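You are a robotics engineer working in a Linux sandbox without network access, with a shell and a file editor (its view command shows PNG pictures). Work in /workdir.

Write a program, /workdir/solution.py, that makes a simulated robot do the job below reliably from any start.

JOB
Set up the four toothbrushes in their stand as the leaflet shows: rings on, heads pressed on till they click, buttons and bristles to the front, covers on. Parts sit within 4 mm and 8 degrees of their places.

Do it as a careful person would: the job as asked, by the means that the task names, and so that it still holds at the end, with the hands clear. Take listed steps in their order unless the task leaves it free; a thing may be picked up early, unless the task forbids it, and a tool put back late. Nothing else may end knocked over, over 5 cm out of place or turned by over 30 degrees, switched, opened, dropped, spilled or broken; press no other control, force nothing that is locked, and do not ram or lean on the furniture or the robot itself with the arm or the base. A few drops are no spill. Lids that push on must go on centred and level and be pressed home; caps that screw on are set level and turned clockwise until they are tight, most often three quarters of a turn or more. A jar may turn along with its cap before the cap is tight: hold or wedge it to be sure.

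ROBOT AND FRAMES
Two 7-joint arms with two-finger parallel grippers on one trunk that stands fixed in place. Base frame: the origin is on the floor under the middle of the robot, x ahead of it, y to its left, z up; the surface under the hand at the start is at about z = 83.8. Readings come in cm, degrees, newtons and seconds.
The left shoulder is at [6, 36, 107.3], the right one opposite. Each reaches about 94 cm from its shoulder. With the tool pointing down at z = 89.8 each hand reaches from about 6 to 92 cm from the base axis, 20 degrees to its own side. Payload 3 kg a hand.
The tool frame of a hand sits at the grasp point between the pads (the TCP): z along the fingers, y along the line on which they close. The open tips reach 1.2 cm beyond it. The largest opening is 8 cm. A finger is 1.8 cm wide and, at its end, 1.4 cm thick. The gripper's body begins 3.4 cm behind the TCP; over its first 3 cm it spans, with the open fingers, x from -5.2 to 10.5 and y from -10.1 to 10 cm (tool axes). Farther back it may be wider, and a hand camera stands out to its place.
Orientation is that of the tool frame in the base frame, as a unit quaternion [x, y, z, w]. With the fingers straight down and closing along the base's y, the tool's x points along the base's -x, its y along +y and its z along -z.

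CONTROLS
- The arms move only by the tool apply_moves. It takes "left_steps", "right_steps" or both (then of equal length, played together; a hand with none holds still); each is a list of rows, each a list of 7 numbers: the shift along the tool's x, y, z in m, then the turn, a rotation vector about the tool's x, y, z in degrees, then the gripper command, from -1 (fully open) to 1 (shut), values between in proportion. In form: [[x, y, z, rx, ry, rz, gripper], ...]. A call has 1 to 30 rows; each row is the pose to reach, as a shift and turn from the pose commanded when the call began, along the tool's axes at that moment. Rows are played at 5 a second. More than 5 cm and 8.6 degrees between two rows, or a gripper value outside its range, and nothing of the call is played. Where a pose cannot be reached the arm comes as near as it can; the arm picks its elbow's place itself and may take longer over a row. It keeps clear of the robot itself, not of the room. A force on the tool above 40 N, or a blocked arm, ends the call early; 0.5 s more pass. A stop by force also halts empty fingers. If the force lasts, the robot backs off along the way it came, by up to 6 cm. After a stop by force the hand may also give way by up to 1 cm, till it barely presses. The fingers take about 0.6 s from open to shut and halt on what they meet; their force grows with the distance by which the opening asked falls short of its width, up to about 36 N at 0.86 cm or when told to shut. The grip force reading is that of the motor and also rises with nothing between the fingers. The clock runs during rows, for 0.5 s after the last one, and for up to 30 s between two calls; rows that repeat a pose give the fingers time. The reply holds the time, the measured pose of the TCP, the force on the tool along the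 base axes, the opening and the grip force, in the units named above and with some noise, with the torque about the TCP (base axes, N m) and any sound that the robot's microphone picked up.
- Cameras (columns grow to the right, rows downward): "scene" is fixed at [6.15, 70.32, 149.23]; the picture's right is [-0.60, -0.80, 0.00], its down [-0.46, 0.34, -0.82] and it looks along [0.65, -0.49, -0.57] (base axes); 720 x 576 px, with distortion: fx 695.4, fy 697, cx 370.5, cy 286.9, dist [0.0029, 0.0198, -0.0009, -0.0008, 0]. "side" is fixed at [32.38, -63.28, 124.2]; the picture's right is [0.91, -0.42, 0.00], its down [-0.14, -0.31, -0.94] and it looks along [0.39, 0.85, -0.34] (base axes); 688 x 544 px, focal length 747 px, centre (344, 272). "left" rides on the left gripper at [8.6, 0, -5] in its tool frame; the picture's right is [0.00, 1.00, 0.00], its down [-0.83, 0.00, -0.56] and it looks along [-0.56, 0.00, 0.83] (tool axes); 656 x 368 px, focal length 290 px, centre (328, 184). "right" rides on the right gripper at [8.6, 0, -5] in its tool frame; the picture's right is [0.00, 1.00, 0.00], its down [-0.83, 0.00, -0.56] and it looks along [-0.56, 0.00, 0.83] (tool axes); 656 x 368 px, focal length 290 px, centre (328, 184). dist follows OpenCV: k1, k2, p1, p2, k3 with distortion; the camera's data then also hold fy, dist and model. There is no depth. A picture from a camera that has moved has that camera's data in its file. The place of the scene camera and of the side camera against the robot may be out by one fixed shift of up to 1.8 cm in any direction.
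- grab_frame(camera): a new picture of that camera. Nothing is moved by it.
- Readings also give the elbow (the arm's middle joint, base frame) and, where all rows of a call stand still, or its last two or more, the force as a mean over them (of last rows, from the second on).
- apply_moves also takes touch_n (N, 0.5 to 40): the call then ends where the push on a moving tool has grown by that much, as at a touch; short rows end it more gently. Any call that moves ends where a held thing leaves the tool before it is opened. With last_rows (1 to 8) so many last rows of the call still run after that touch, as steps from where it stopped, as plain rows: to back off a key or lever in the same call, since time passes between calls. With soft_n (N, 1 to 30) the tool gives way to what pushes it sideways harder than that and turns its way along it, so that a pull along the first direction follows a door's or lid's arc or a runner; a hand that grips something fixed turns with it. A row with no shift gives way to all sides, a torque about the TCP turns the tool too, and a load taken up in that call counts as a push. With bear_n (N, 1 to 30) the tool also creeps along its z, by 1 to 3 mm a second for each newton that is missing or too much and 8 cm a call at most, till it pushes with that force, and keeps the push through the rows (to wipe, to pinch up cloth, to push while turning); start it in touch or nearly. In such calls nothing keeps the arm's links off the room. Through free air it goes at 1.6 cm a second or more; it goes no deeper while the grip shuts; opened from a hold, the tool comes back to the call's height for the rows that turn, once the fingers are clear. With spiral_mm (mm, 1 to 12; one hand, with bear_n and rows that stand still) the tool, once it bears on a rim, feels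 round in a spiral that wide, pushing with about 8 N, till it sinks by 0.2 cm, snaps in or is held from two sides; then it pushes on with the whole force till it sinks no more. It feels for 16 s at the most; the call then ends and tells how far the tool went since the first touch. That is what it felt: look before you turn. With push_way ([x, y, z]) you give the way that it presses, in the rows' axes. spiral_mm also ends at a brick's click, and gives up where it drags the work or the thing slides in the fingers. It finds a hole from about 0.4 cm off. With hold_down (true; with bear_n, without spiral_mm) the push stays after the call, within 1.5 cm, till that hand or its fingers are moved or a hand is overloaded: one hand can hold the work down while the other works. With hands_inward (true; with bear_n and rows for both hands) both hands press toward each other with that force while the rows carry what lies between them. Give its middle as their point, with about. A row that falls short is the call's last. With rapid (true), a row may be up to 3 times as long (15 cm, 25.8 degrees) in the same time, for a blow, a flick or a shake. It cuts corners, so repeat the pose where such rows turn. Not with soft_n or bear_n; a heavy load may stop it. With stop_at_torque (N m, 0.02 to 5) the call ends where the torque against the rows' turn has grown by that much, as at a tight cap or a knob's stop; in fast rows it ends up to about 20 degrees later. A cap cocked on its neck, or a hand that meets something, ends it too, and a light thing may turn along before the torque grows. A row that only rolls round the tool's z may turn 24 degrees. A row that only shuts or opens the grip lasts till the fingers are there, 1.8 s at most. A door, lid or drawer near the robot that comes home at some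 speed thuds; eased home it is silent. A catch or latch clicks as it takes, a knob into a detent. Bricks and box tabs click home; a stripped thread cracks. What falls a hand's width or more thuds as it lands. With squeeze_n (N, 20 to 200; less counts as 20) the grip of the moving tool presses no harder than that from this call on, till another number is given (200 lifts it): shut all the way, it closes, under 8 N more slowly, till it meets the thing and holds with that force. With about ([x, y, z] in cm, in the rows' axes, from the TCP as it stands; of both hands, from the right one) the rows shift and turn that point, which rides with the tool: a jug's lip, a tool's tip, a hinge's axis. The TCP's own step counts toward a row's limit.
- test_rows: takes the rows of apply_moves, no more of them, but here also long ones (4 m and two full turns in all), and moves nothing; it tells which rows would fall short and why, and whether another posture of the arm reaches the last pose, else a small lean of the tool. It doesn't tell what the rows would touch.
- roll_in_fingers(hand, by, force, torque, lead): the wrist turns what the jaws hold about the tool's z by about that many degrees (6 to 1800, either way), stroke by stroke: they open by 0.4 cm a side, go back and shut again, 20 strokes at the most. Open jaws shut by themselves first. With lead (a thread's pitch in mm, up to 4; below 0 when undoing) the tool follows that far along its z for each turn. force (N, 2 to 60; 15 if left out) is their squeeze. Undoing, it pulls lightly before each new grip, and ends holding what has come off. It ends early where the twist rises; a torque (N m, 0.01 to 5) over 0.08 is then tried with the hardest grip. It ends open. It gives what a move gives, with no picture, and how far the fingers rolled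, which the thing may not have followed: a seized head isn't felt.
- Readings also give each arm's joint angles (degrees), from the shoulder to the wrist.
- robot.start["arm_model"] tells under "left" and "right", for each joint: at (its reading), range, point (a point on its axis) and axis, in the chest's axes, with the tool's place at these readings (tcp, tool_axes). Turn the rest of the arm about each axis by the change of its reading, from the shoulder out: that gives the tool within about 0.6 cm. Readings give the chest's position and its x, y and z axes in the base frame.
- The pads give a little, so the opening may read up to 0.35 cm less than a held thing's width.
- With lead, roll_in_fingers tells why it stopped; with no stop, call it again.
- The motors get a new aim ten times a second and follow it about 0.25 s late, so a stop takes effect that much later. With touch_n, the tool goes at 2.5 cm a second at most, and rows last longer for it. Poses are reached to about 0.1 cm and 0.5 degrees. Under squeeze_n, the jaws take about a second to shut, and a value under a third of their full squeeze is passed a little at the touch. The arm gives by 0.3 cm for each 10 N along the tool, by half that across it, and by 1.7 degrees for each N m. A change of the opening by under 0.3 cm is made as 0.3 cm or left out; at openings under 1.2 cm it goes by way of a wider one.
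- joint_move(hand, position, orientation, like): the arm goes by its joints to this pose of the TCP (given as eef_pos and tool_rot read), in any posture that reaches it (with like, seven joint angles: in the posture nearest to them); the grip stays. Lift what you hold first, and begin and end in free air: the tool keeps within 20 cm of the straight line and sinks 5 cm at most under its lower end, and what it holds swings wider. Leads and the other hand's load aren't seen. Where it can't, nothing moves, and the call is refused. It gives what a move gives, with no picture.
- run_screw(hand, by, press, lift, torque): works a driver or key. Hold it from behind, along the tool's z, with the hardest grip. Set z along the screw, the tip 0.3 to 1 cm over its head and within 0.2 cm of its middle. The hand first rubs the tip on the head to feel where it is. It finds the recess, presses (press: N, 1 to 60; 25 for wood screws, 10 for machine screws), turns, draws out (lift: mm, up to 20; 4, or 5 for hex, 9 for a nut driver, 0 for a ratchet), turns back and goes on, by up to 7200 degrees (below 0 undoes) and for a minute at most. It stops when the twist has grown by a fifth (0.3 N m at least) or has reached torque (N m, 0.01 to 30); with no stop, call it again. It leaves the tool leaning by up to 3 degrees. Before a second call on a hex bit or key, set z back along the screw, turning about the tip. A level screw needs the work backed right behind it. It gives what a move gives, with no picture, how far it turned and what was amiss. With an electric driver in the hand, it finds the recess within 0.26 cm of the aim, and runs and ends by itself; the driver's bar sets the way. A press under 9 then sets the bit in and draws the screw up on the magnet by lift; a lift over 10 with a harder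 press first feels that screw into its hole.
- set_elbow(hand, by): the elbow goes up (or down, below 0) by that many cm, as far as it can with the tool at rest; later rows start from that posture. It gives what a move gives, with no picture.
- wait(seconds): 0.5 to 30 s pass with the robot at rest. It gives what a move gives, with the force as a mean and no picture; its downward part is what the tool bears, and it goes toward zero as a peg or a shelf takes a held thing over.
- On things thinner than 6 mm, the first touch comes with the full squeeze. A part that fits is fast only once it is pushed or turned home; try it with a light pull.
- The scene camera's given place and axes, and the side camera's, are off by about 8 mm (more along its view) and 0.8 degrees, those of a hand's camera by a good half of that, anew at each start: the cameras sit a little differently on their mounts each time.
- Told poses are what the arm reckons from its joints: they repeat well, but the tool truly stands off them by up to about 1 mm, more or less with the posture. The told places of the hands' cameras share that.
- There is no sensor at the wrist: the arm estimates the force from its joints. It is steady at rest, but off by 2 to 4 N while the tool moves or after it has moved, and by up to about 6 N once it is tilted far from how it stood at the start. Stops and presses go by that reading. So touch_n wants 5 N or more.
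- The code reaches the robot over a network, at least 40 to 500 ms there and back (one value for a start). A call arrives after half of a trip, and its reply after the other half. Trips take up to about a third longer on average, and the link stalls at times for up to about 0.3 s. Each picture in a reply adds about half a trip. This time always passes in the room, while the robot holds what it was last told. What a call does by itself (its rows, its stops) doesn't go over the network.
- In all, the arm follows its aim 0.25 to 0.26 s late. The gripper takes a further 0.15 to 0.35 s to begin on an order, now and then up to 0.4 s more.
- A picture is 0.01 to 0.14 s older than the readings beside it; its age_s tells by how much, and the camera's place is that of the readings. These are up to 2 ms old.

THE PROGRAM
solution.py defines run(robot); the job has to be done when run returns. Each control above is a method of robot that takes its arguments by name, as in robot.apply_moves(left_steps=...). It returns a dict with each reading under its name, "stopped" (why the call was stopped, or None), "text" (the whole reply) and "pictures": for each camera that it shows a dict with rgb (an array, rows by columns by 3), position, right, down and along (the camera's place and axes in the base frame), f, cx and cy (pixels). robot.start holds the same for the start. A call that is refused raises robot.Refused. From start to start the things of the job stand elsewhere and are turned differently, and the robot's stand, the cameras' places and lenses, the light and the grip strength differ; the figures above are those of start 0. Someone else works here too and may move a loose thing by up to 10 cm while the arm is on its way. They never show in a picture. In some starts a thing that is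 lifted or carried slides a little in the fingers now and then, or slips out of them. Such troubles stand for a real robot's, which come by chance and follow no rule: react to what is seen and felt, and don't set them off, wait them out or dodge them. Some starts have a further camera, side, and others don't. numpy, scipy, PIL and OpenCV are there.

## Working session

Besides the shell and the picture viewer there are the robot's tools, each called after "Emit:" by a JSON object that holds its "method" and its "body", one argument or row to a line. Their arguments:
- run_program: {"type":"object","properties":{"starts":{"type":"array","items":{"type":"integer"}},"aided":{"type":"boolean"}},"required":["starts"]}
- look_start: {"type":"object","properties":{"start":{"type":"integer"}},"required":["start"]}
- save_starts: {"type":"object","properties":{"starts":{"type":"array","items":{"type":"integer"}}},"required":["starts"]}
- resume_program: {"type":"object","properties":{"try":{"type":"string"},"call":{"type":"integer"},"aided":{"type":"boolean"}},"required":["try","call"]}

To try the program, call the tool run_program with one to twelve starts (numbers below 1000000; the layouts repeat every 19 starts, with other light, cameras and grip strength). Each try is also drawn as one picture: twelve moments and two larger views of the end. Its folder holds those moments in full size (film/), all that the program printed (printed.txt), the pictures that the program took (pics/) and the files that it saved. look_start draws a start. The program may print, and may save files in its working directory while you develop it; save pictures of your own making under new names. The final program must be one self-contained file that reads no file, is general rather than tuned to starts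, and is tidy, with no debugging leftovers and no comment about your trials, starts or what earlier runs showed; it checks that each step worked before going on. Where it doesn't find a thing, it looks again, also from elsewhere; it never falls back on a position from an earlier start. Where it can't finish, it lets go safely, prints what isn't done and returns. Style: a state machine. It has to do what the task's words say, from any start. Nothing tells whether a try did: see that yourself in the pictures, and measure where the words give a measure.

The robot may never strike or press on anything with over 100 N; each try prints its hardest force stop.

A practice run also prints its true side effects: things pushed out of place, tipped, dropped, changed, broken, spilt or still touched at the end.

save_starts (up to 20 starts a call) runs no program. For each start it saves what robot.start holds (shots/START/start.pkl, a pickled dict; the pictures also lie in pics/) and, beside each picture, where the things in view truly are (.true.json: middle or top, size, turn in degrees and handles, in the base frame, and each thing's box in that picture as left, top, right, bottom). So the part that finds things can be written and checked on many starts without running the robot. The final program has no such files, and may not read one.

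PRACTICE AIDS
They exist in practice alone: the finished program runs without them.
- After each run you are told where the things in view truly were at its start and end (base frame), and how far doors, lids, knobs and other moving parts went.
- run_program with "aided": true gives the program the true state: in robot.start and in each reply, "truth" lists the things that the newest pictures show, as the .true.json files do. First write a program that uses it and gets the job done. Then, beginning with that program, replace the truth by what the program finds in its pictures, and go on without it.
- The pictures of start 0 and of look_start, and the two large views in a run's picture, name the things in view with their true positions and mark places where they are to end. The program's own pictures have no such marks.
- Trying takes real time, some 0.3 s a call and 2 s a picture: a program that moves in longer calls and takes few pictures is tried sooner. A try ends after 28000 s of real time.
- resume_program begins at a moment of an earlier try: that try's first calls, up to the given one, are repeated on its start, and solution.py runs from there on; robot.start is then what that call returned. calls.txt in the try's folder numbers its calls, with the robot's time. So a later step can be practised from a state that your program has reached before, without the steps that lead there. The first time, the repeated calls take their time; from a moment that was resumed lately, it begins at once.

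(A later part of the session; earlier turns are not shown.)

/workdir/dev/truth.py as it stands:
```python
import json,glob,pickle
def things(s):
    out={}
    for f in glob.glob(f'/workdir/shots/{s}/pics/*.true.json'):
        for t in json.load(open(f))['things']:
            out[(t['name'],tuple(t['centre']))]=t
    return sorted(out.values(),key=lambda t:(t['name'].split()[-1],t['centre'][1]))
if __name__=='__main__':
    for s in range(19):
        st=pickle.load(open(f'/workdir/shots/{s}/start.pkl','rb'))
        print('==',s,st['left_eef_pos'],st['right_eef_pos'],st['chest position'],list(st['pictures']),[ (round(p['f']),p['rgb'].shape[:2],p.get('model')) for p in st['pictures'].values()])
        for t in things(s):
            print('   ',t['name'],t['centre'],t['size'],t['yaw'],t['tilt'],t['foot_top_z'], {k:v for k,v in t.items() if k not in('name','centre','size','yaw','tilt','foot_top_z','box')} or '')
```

View /workdir/view/scenes0.png

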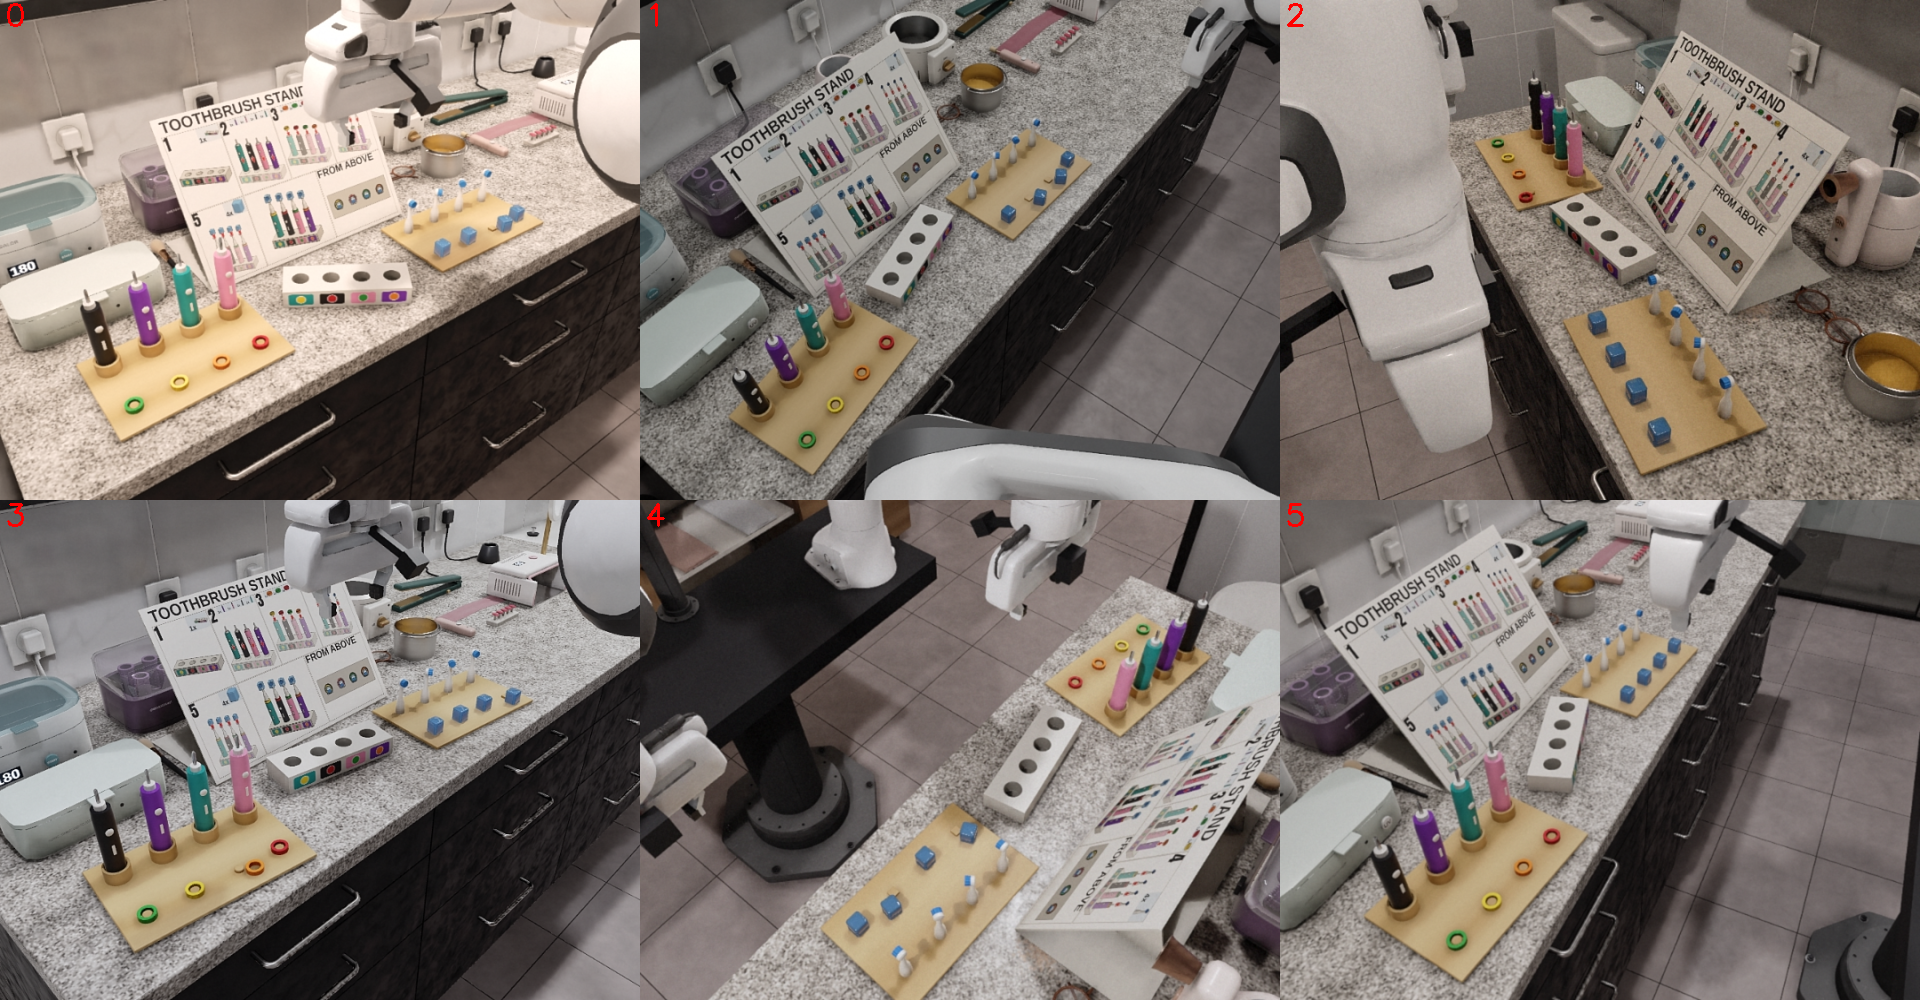

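View /workdir/view/scenes1.png

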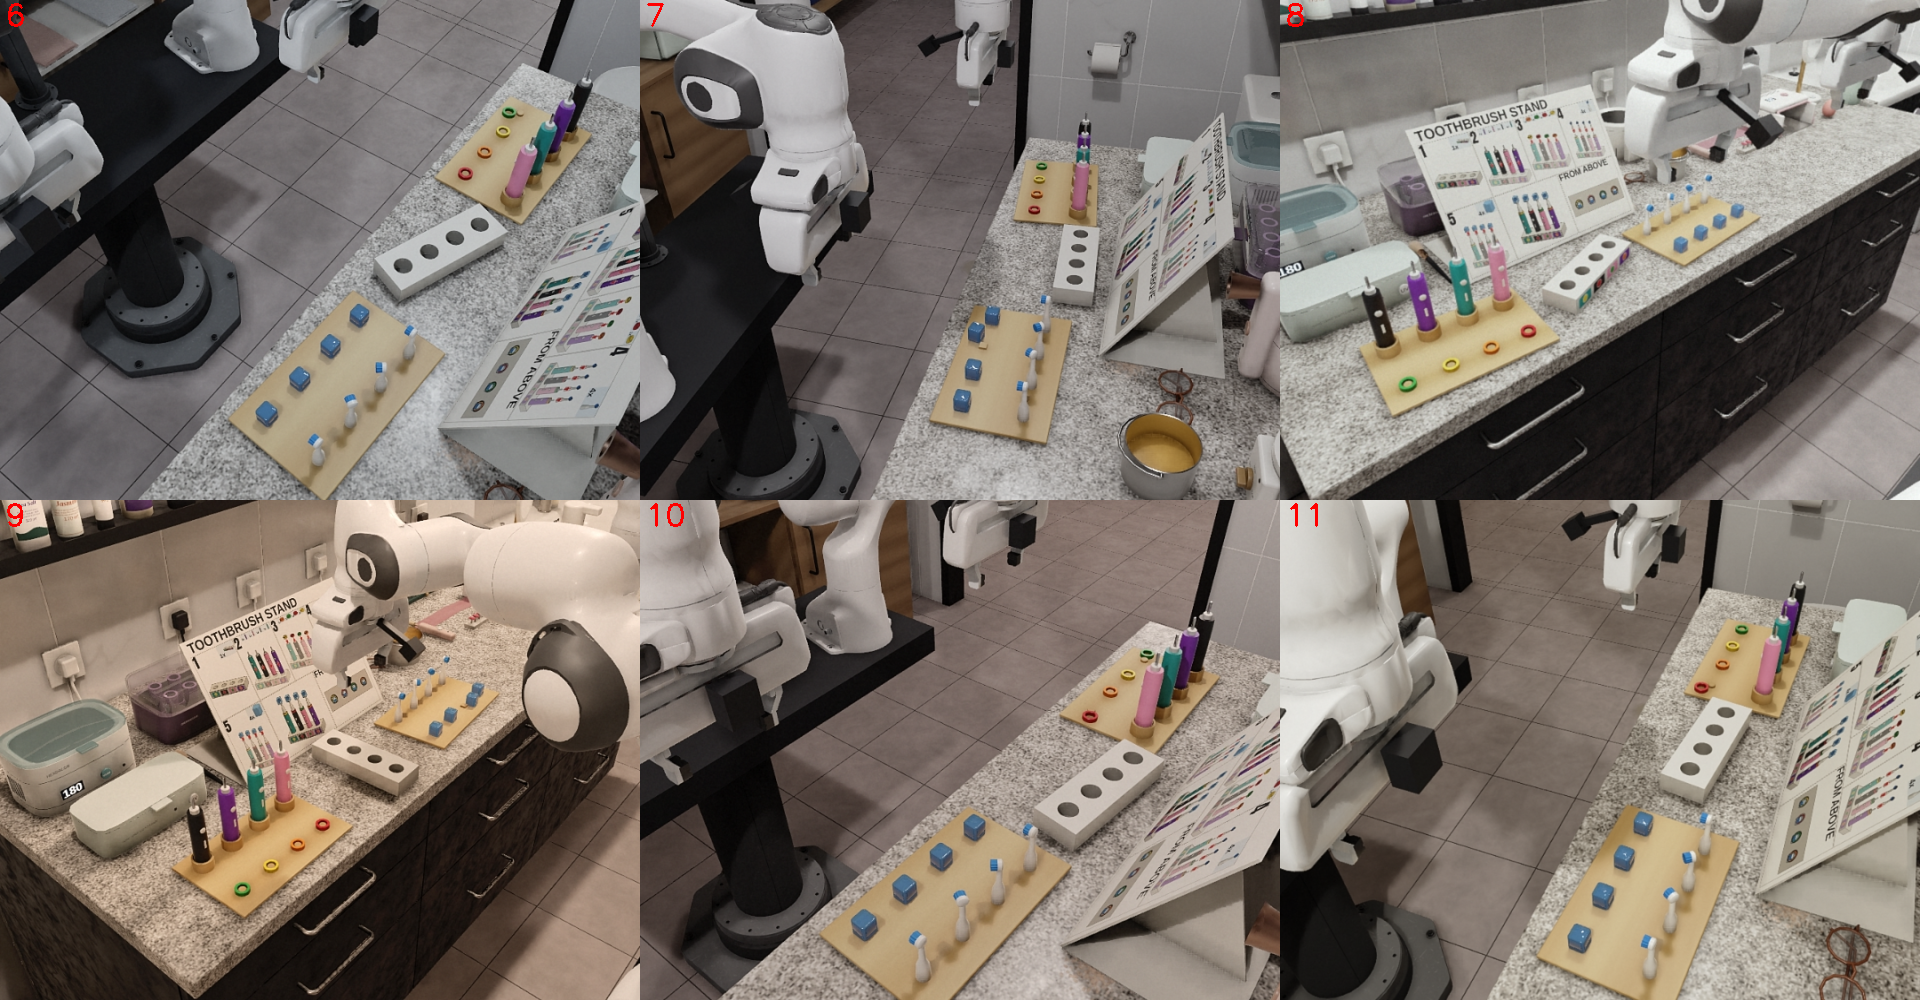

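View /workdir/view/scenes2.png

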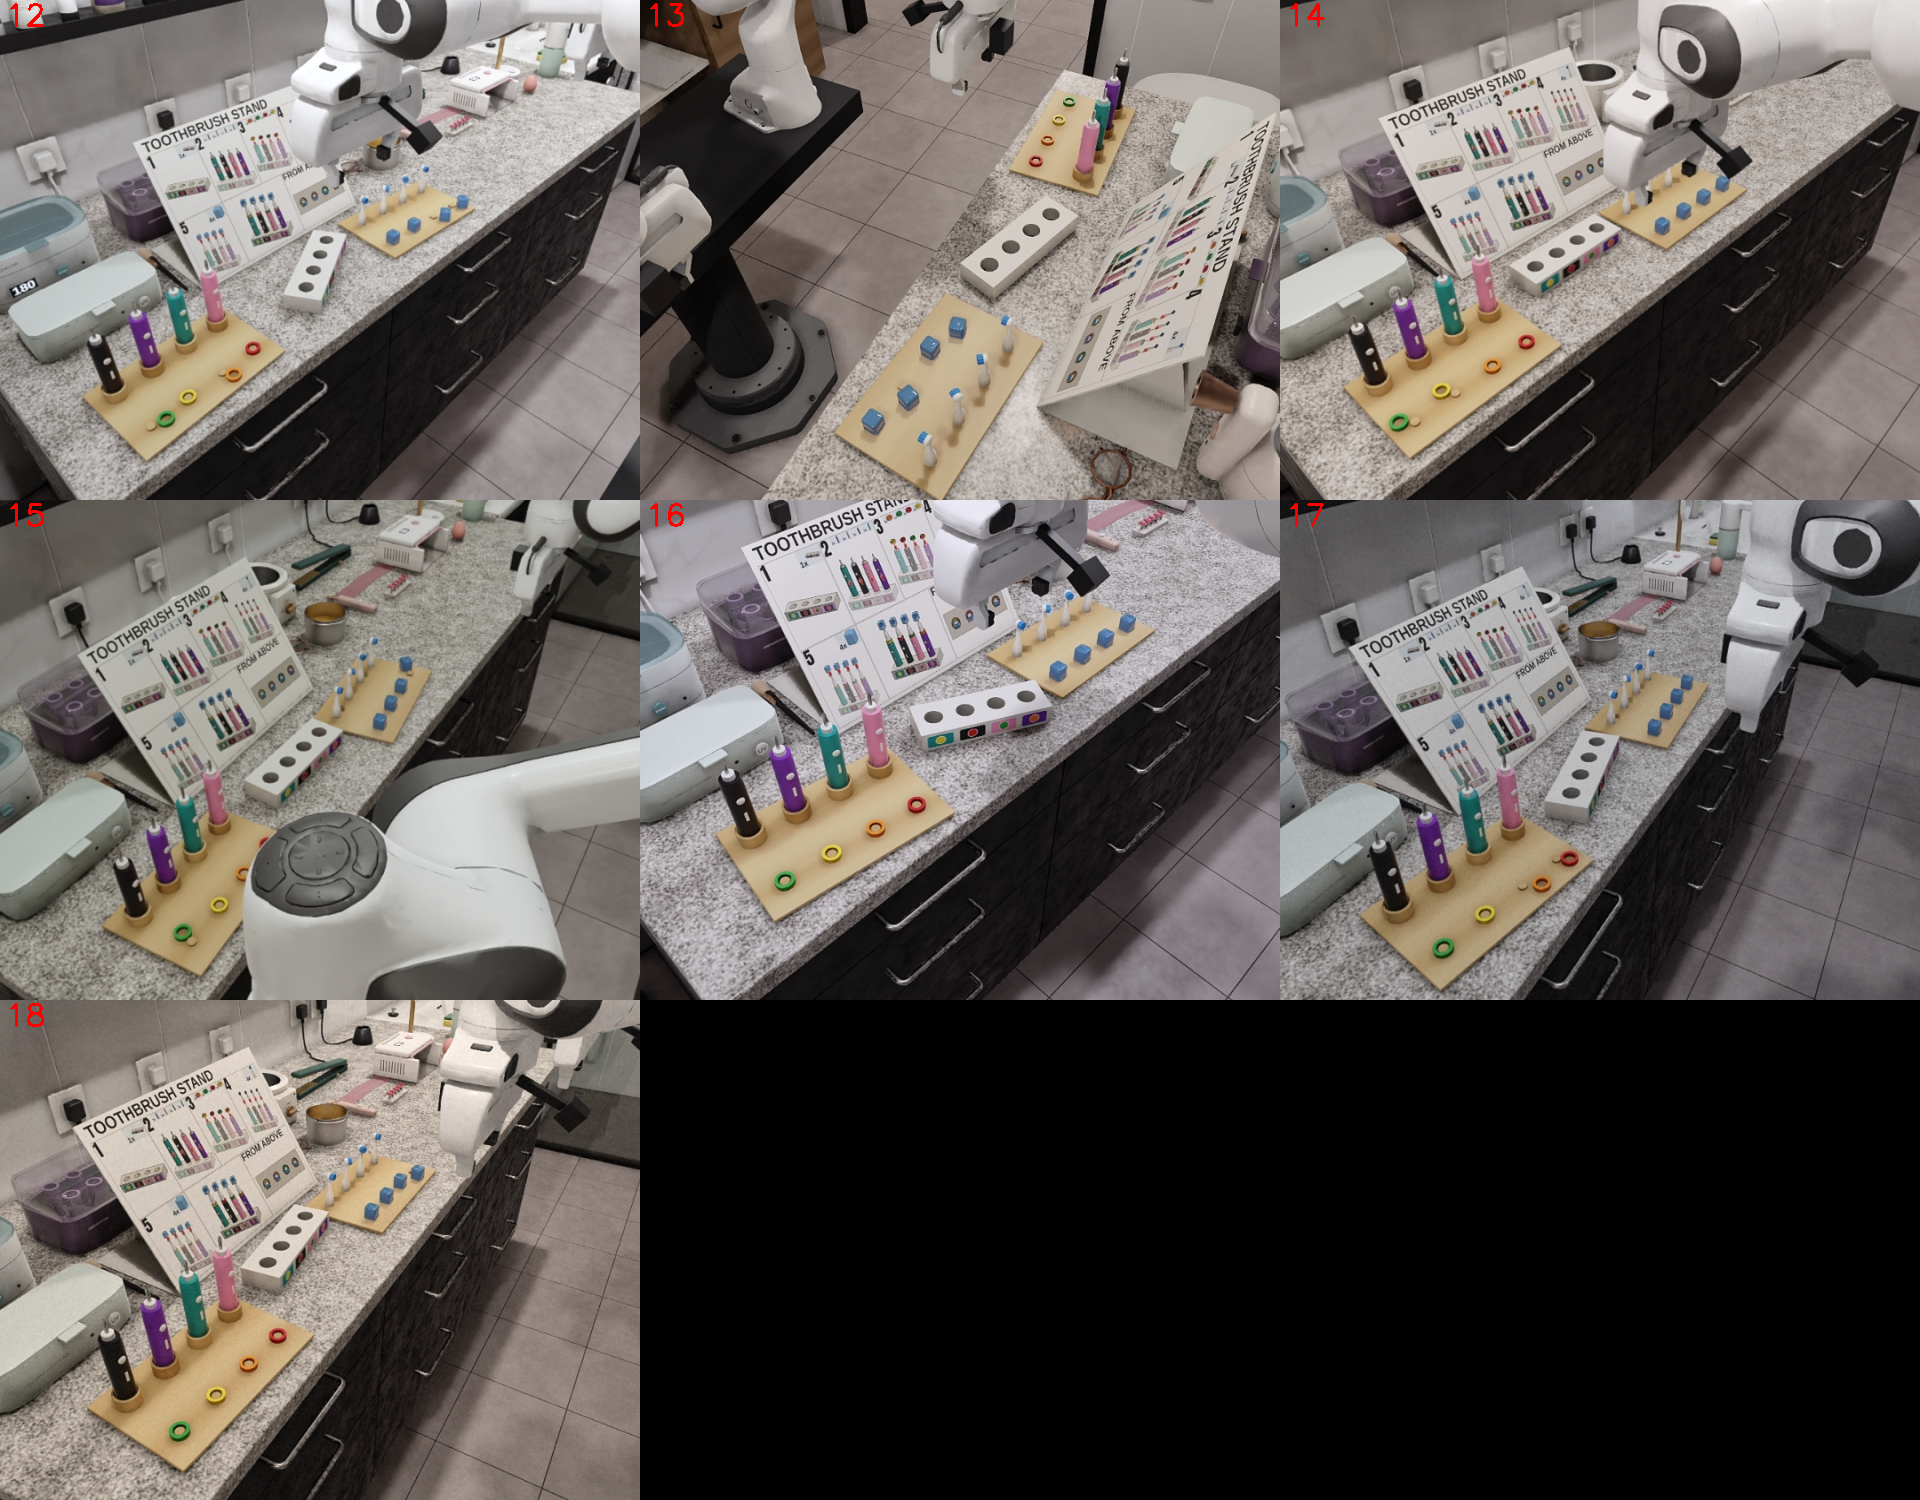

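```bash
cd /workdir; python3 - <<'E'
import sys; sys.path.insert(0,'dev')
from truth import things
for s in range(19):
    T=things(s)
    def f(k): return ' '.join(f"{t['name'][:2]}({t['centre'][0]},{t['centre'][1]},{t['yaw']:.0f}{'' if not t['tilt'] else ' T%s'%t['tilt']})" for t in T if k in t['name'])
    print(s,'S',f('stand'),'z',[t['foot_top_z'] for t in T if 'stand' in t['name']])
    print('   H',f('handle')); print('   R',f('ring')); print('   h',f('head')); print('   C',f('cover'))
E
```

```text
0 S to(68.2,21.4,-124) z [[83.8, 87.4]]
   H pi(74.5,39.8,-89) te(74.4,46.4,-89) pu(74.2,53.0,-89) bl(74.1,59.6,-89)
   R re(65.5,39.6,-89) or(65.4,46.2,-89) ye(65.3,52.8,-89) gr(65.1,59.4,-89)
   h wh(75.1,-12.0,-121) wh(75.2,-5.5,-51) wh(75.2,1.2,-91)
   C bl(66.1,-18.5,-91) bl(65.0,-13.8,74) bl(66.2,-5.3,-91) bl(66.3,1.3,-91)
1 S to(78.5,7.2,-78) z [[83.8, 87.4]]
   H pi(78.9,24.5,-85) te(78.3,31.1,-85) pu(77.8,37.7,-85) bl(77.2,44.3,-85)
   R re(70.0,23.7,-85) or(69.4,30.3,-85) ye(68.8,36.9,-85) gr(68.2,43.5,-85)
   h wh(78.2,-24.9,-123) wh(78.5,-18.4,-53) wh(78.8,-11.7,-93)
   C bl(69.0,-31.1,-93) bl(67.4,-26.0,-56) bl(67.6,-18.7,-159) bl(69.9,-11.3,-93)
2 S to(81.7,15.9,-80) z [[83.8, 87.4]]
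   H pi(85.3,34.3,-90) te(85.4,40.9,-90) pu(85.4,47.5,-90) bl(85.4,54.1,-90)
   R re(74.8,33.0,-53) or(76.4,41.0,-90) ye(76.4,47.6,-90) gr(76.4,54.2,-90)
   h wh(81.0,-15.7,-123) wh(81.3,-9.2,-53) wh(81.6,-2.6,-93)
   C bl(71.7,-21.9,-93) bl(72.0,-15.3,-93) bl(72.4,-8.7,-93) bl(72.7,-2.1,-93)
3 S to(72.8,11.8,-101) z [[83.8, 87.4]]
   H pi(71.2,31.6,-97) te(72.0,38.1,-97) pu(72.8,44.7,-97) bl(73.6,51.2,-97)
   R re(62.2,32.7,-97) or(61.5,37.7,27) ye(63.8,45.8,-97) gr(64.6,52.3,-97)
   h wh(73.4,-21.8,-126) wh(74.1,-15.3,-56) wh(74.8,-8.7,-96)
   C bl(61.9,-26.8,-92) bl(64.5,-20.8,-96) bl(65.2,-14.2,-96) bl(66.0,-7.7,-96)
4 S to(72.8,6.7,-82) z [[83.8, 87.4]]
   H pi(77.4,24.6,-98) te(78.3,31.2,-98) pu(79.2,37.7,-98) bl(80.1,44.3,-98)
   R re(68.5,25.9,-98) or(69.4,32.4,-98) ye(70.3,39.0,-98) gr(71.2,45.5,-98)
   h wh(78.8,-24.3,-123) wh(79.2,-17.8,-53) wh(79.5,-11.2,-93)
   C bl(69.5,-30.4,-93) bl(71.4,-25.8,-103) bl(70.2,-17.2,-93) bl(72.6,-10.2,22)
5 S to(75.7,27.5,-71) z [[83.8, 87.4]]
   H pi(76.2,45.0,-98) te(77.0,51.6,-98) pu(77.9,58.1,-98) bl(78.8,64.6,-98)
   R re(67.2,46.2,-98) or(68.1,52.8,-98) ye(69.0,59.3,-98) gr(69.9,65.8,-98)
   h wh(78.1,-3.5,-126) wh(78.8,3.0,-56) wh(79.5,9.6,-96)
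   C bl(68.5,-9.1,-96) bl(69.2,-2.6,-96) bl(69.9,4.0,-96) bl(70.6,10.6,-96)
6 S to(77.0,7.3,-112) z [[83.8, 87.4]]
   H pi(80.8,24.5,-92) te(81.0,31.1,-92) pu(81.3,37.7,-92) bl(81.5,44.3,-92)
   R re(71.8,24.8,-92) or(72.0,31.4,-92) ye(72.3,38.0,-92) gr(70.7,43.3,-34)
   h wh(81.4,-23.8,-124) wh(81.9,-17.3,-54) wh(82.3,-10.6,-94)
   C bl(72.1,-29.8,-94) bl(72.5,-23.2,-94) bl(73.0,-16.6,-94) bl(73.4,-10.0,-94)
7 S to(74.7,5.2,-87) z [[83.8, 87.4]]
   H pi(72.5,23.9,-85) te(71.9,30.4,-85) pu(71.2,37.0,-85) bl(70.6,43.6,-85)
   R re(63.5,23.0,-85) or(62.9,29.6,-85) ye(62.3,36.2,-85) gr(61.7,42.7,-85)
   h wh(72.0,-26.9,-120) wh(72.0,-20.4,-50) wh(72.0,-13.7,-90)
   C bl(63.1,-33.5,-90) bl(63.1,-26.9,-90) bl(61.4,-18.5,78) bl(63.0,-13.7,-90)
8 S to(73.4,16.2,-69) z [[83.8, 87.4]]
   H pi(76.4,33.1,-95) te(77.0,39.7,-95) pu(77.6,46.2,-95) bl(78.2,52.8,-95)
   R re(67.4,34.0,-95) or(68.0,40.5,-95) ye(68.7,47.1,-95) gr(69.3,53.7,-95)
   h wh(78.1,-15.6,-116) wh(77.7,-9.1,-46) wh(77.2,-2.5,-86)
   C bl(69.7,-22.9,-86) bl(69.2,-16.3,-86) bl(68.7,-9.7,-86) bl(68.3,-3.1,-86)
9 S to(73.9,5.1,2) z [[83.8, 87.4]]
   H pi(77.1,24.1,-88) te(76.9,30.7,-88) pu(76.7,37.3,-88) bl(76.6,43.9,-88)
   R re(68.1,23.9,-88) or(67.9,30.5,-88) ye(67.7,37.1,-88) gr(67.6,43.7,-88)
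   h wh(79.6,-25.6,-115) wh(79.0,-19.1,-45) wh(78.3,-12.5,-85)
   C bl(71.3,-33.0,-85) bl(70.0,-28.5,101) bl(70.1,-19.9,-85) bl(69.5,-13.3,-85)
10 S to(78.1,11.6,-98) z [[83.8, 87.4]]
   H pi(76.1,28.8,-90) te(76.1,35.4,-90) pu(76.1,42.0,-90) bl(76.1,48.6,-90)
   R re(67.9,27.0,150) or(67.1,35.4,-90) ye(67.1,42.0,-90) gr(66.7,50.5,48)
   h wh(76.7,-18.3,-122) wh(77.0,-11.8,-52) wh(77.2,-5.1,-92)
   C bl(67.6,-24.6,-92) bl(67.8,-18.0,-92) bl(68.1,-11.4,-92) bl(68.3,-4.8,-92)
11 S to(73.8,26.5,-98) z [[83.8, 87.4]]
   H pi(79.3,43.2,-93) te(79.7,49.8,-93) pu(80.1,56.4,-93) bl(80.4,63.0,-93)
   R re(68.8,42.1,-107) or(70.7,50.3,-93) ye(71.1,56.9,-93) gr(71.4,63.5,-93)
   h wh(77.4,-6.1,-124) wh(77.8,0.4,-54) wh(78.3,7.0,-94)
   C bl(68.0,-12.1,-94) bl(68.4,-5.5,-94) bl(68.9,1.1,-94) bl(69.4,7.7,-94)
12 S to(74.6,21.4,-60) z [[83.8, 87.4]]
   H pi(76.9,43.5,-87) te(76.5,50.1,-87) pu(76.2,56.7,-87) bl(75.8,63.2,-87)
   R re(67.9,43.0,-87) or(65.7,48.7,-16) ye(67.2,56.1,-87) gr(66.2,60.6,110)
   h wh(78.8,-10.3,-123) wh(79.2,-3.9,-53) wh(79.5,2.8,-93)
   C bl(68.0,-18.2,133) bl(67.8,-11.2,-55) bl(70.2,-3.3,-93) bl(70.6,3.3,-93)
13 S to(73.2,12.2,-108) z [[83.8, 87.4]]
   H pi(76.2,33.4,-87) te(75.9,40.0,-87) pu(75.6,46.5,-87) bl(75.3,53.1,-87)
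   R re(67.3,32.9,-87) or(67.0,39.5,-87) ye(66.7,46.1,-87) gr(66.3,52.7,-87)
   h wh(77.7,-18.8,-125) wh(78.4,-12.3,-55) wh(79.0,-5.7,-95)
   C bl(68.2,-24.6,-95) bl(70.6,-19.6,160) bl(69.5,-11.4,-95) bl(71.4,-6.7,-77)
14 S to(81.8,17.9,-90) z [[83.8, 87.4]]
   H pi(80.5,36.7,-90) te(80.5,43.3,-90) pu(80.5,49.9,-90) bl(80.5,56.5,-90)
   R re(71.5,36.7,-90) or(71.5,43.3,-90) ye(73.1,51.1,-20) gr(72.9,58.1,66)
   h wh(83.7,-13.0,-120) wh(83.6,-6.5,-50) wh(83.5,0.2,-90)
   C bl(74.8,-19.7,-90) bl(74.7,-13.1,-90) bl(74.7,-6.5,-90) bl(74.6,0.1,-90)
15 S to(80.5,5.0,-91) z [[83.8, 87.4]]
   H pi(82.6,24.3,-86) te(82.1,30.9,-86) pu(81.7,37.5,-86) bl(81.2,44.0,-86)
   R re(73.7,23.6,-86) or(73.2,30.2,-86) ye(72.7,36.8,-86) gr(74.1,43.0,-155)
   h wh(83.9,-24.5,-111) wh(82.9,-18.1,-41) wh(81.9,-11.5,-81)
   C bl(78.0,-34.1,52) bl(75.1,-25.9,-81) bl(74.1,-19.4,-81) bl(73.1,-12.9,-81)
16 S to(73.0,6.6,-116) z [[83.8, 87.4]]
   H pi(75.6,24.6,-96) te(76.3,31.1,-96) pu(77.0,37.7,-96) bl(77.7,44.2,-96)
   R re(66.6,25.6,-96) or(67.3,32.1,-96) ye(68.1,38.7,-96) gr(68.8,45.2,-96)
   h wh(80.5,-23.3,-119) wh(80.4,-16.8,-49) wh(80.4,-10.1,-89)
   C bl(71.6,-30.0,-89) bl(71.6,-23.4,-89) bl(71.5,-16.8,-89) bl(71.4,-10.2,-89)
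17 S to(78.5,11.9,-76) z [[83.8, 87.4]]
   H pi(81.1,28.7,-101) te(82.4,35.2,-101) pu(83.7,41.7,-101) bl(85.0,48.2,-101)
   R re(70.6,29.7,-50) or(71.4,35.6,-143) ye(74.9,43.4,-101) gr(76.1,49.9,-101)
   h wh(84.0,-19.2,-116) wh(83.5,-12.7,-46) wh(83.0,-6.1,-86)
   C bl(75.6,-26.5,-86) bl(75.1,-19.9,-86) bl(74.6,-13.3,-86) bl(74.1,-6.8,-86)
18 S to(83.3,6.0,-82) z [[83.8, 87.4]]
   H pi(81.8,24.3,-93) te(82.2,30.9,-93) pu(82.5,37.5,-93) bl(82.9,44.0,-93)
   R re(72.8,24.8,-93) or(73.2,31.4,-93) ye(73.6,38.0,-93) gr(73.9,44.6,-93)
   h wh(84.6,-23.9,-119) wh(84.5,-17.4,-49) wh(84.5,-10.7,-89)
   C bl(74.0,-29.0,-6) bl(75.7,-24.0,-89) bl(75.6,-17.4,-89) bl(75.5,-10.8,-89)
```

```bash
cd /workdir; python3 -c "
import cv2,numpy as np
ims=[]
for s in range(19):
    i=cv2.resize(cv2.imread(f'shots/{s}/pics/000_side.png'),(480,380),interpolation=cv2.INTER_AREA); cv2.putText(i,str(s),(5,25),0,1,(0,0,255),2); ims.append(i)
ims.append(ims[0]*0)
cv2.imwrite('view/sides.png',np.vstack([np.hstack(ims[i:i+4]) for i in range(0,len(ims),4)]))
i=cv2.imread('shots/16/pics/000_scene.png')[0:500,60:620]
cv2.imwrite('view/a.png',cv2.resize(i,None,fx=3,fy=3,interpolation=cv2.INTER_CUBIC))
"
```

```text
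(no output)
```

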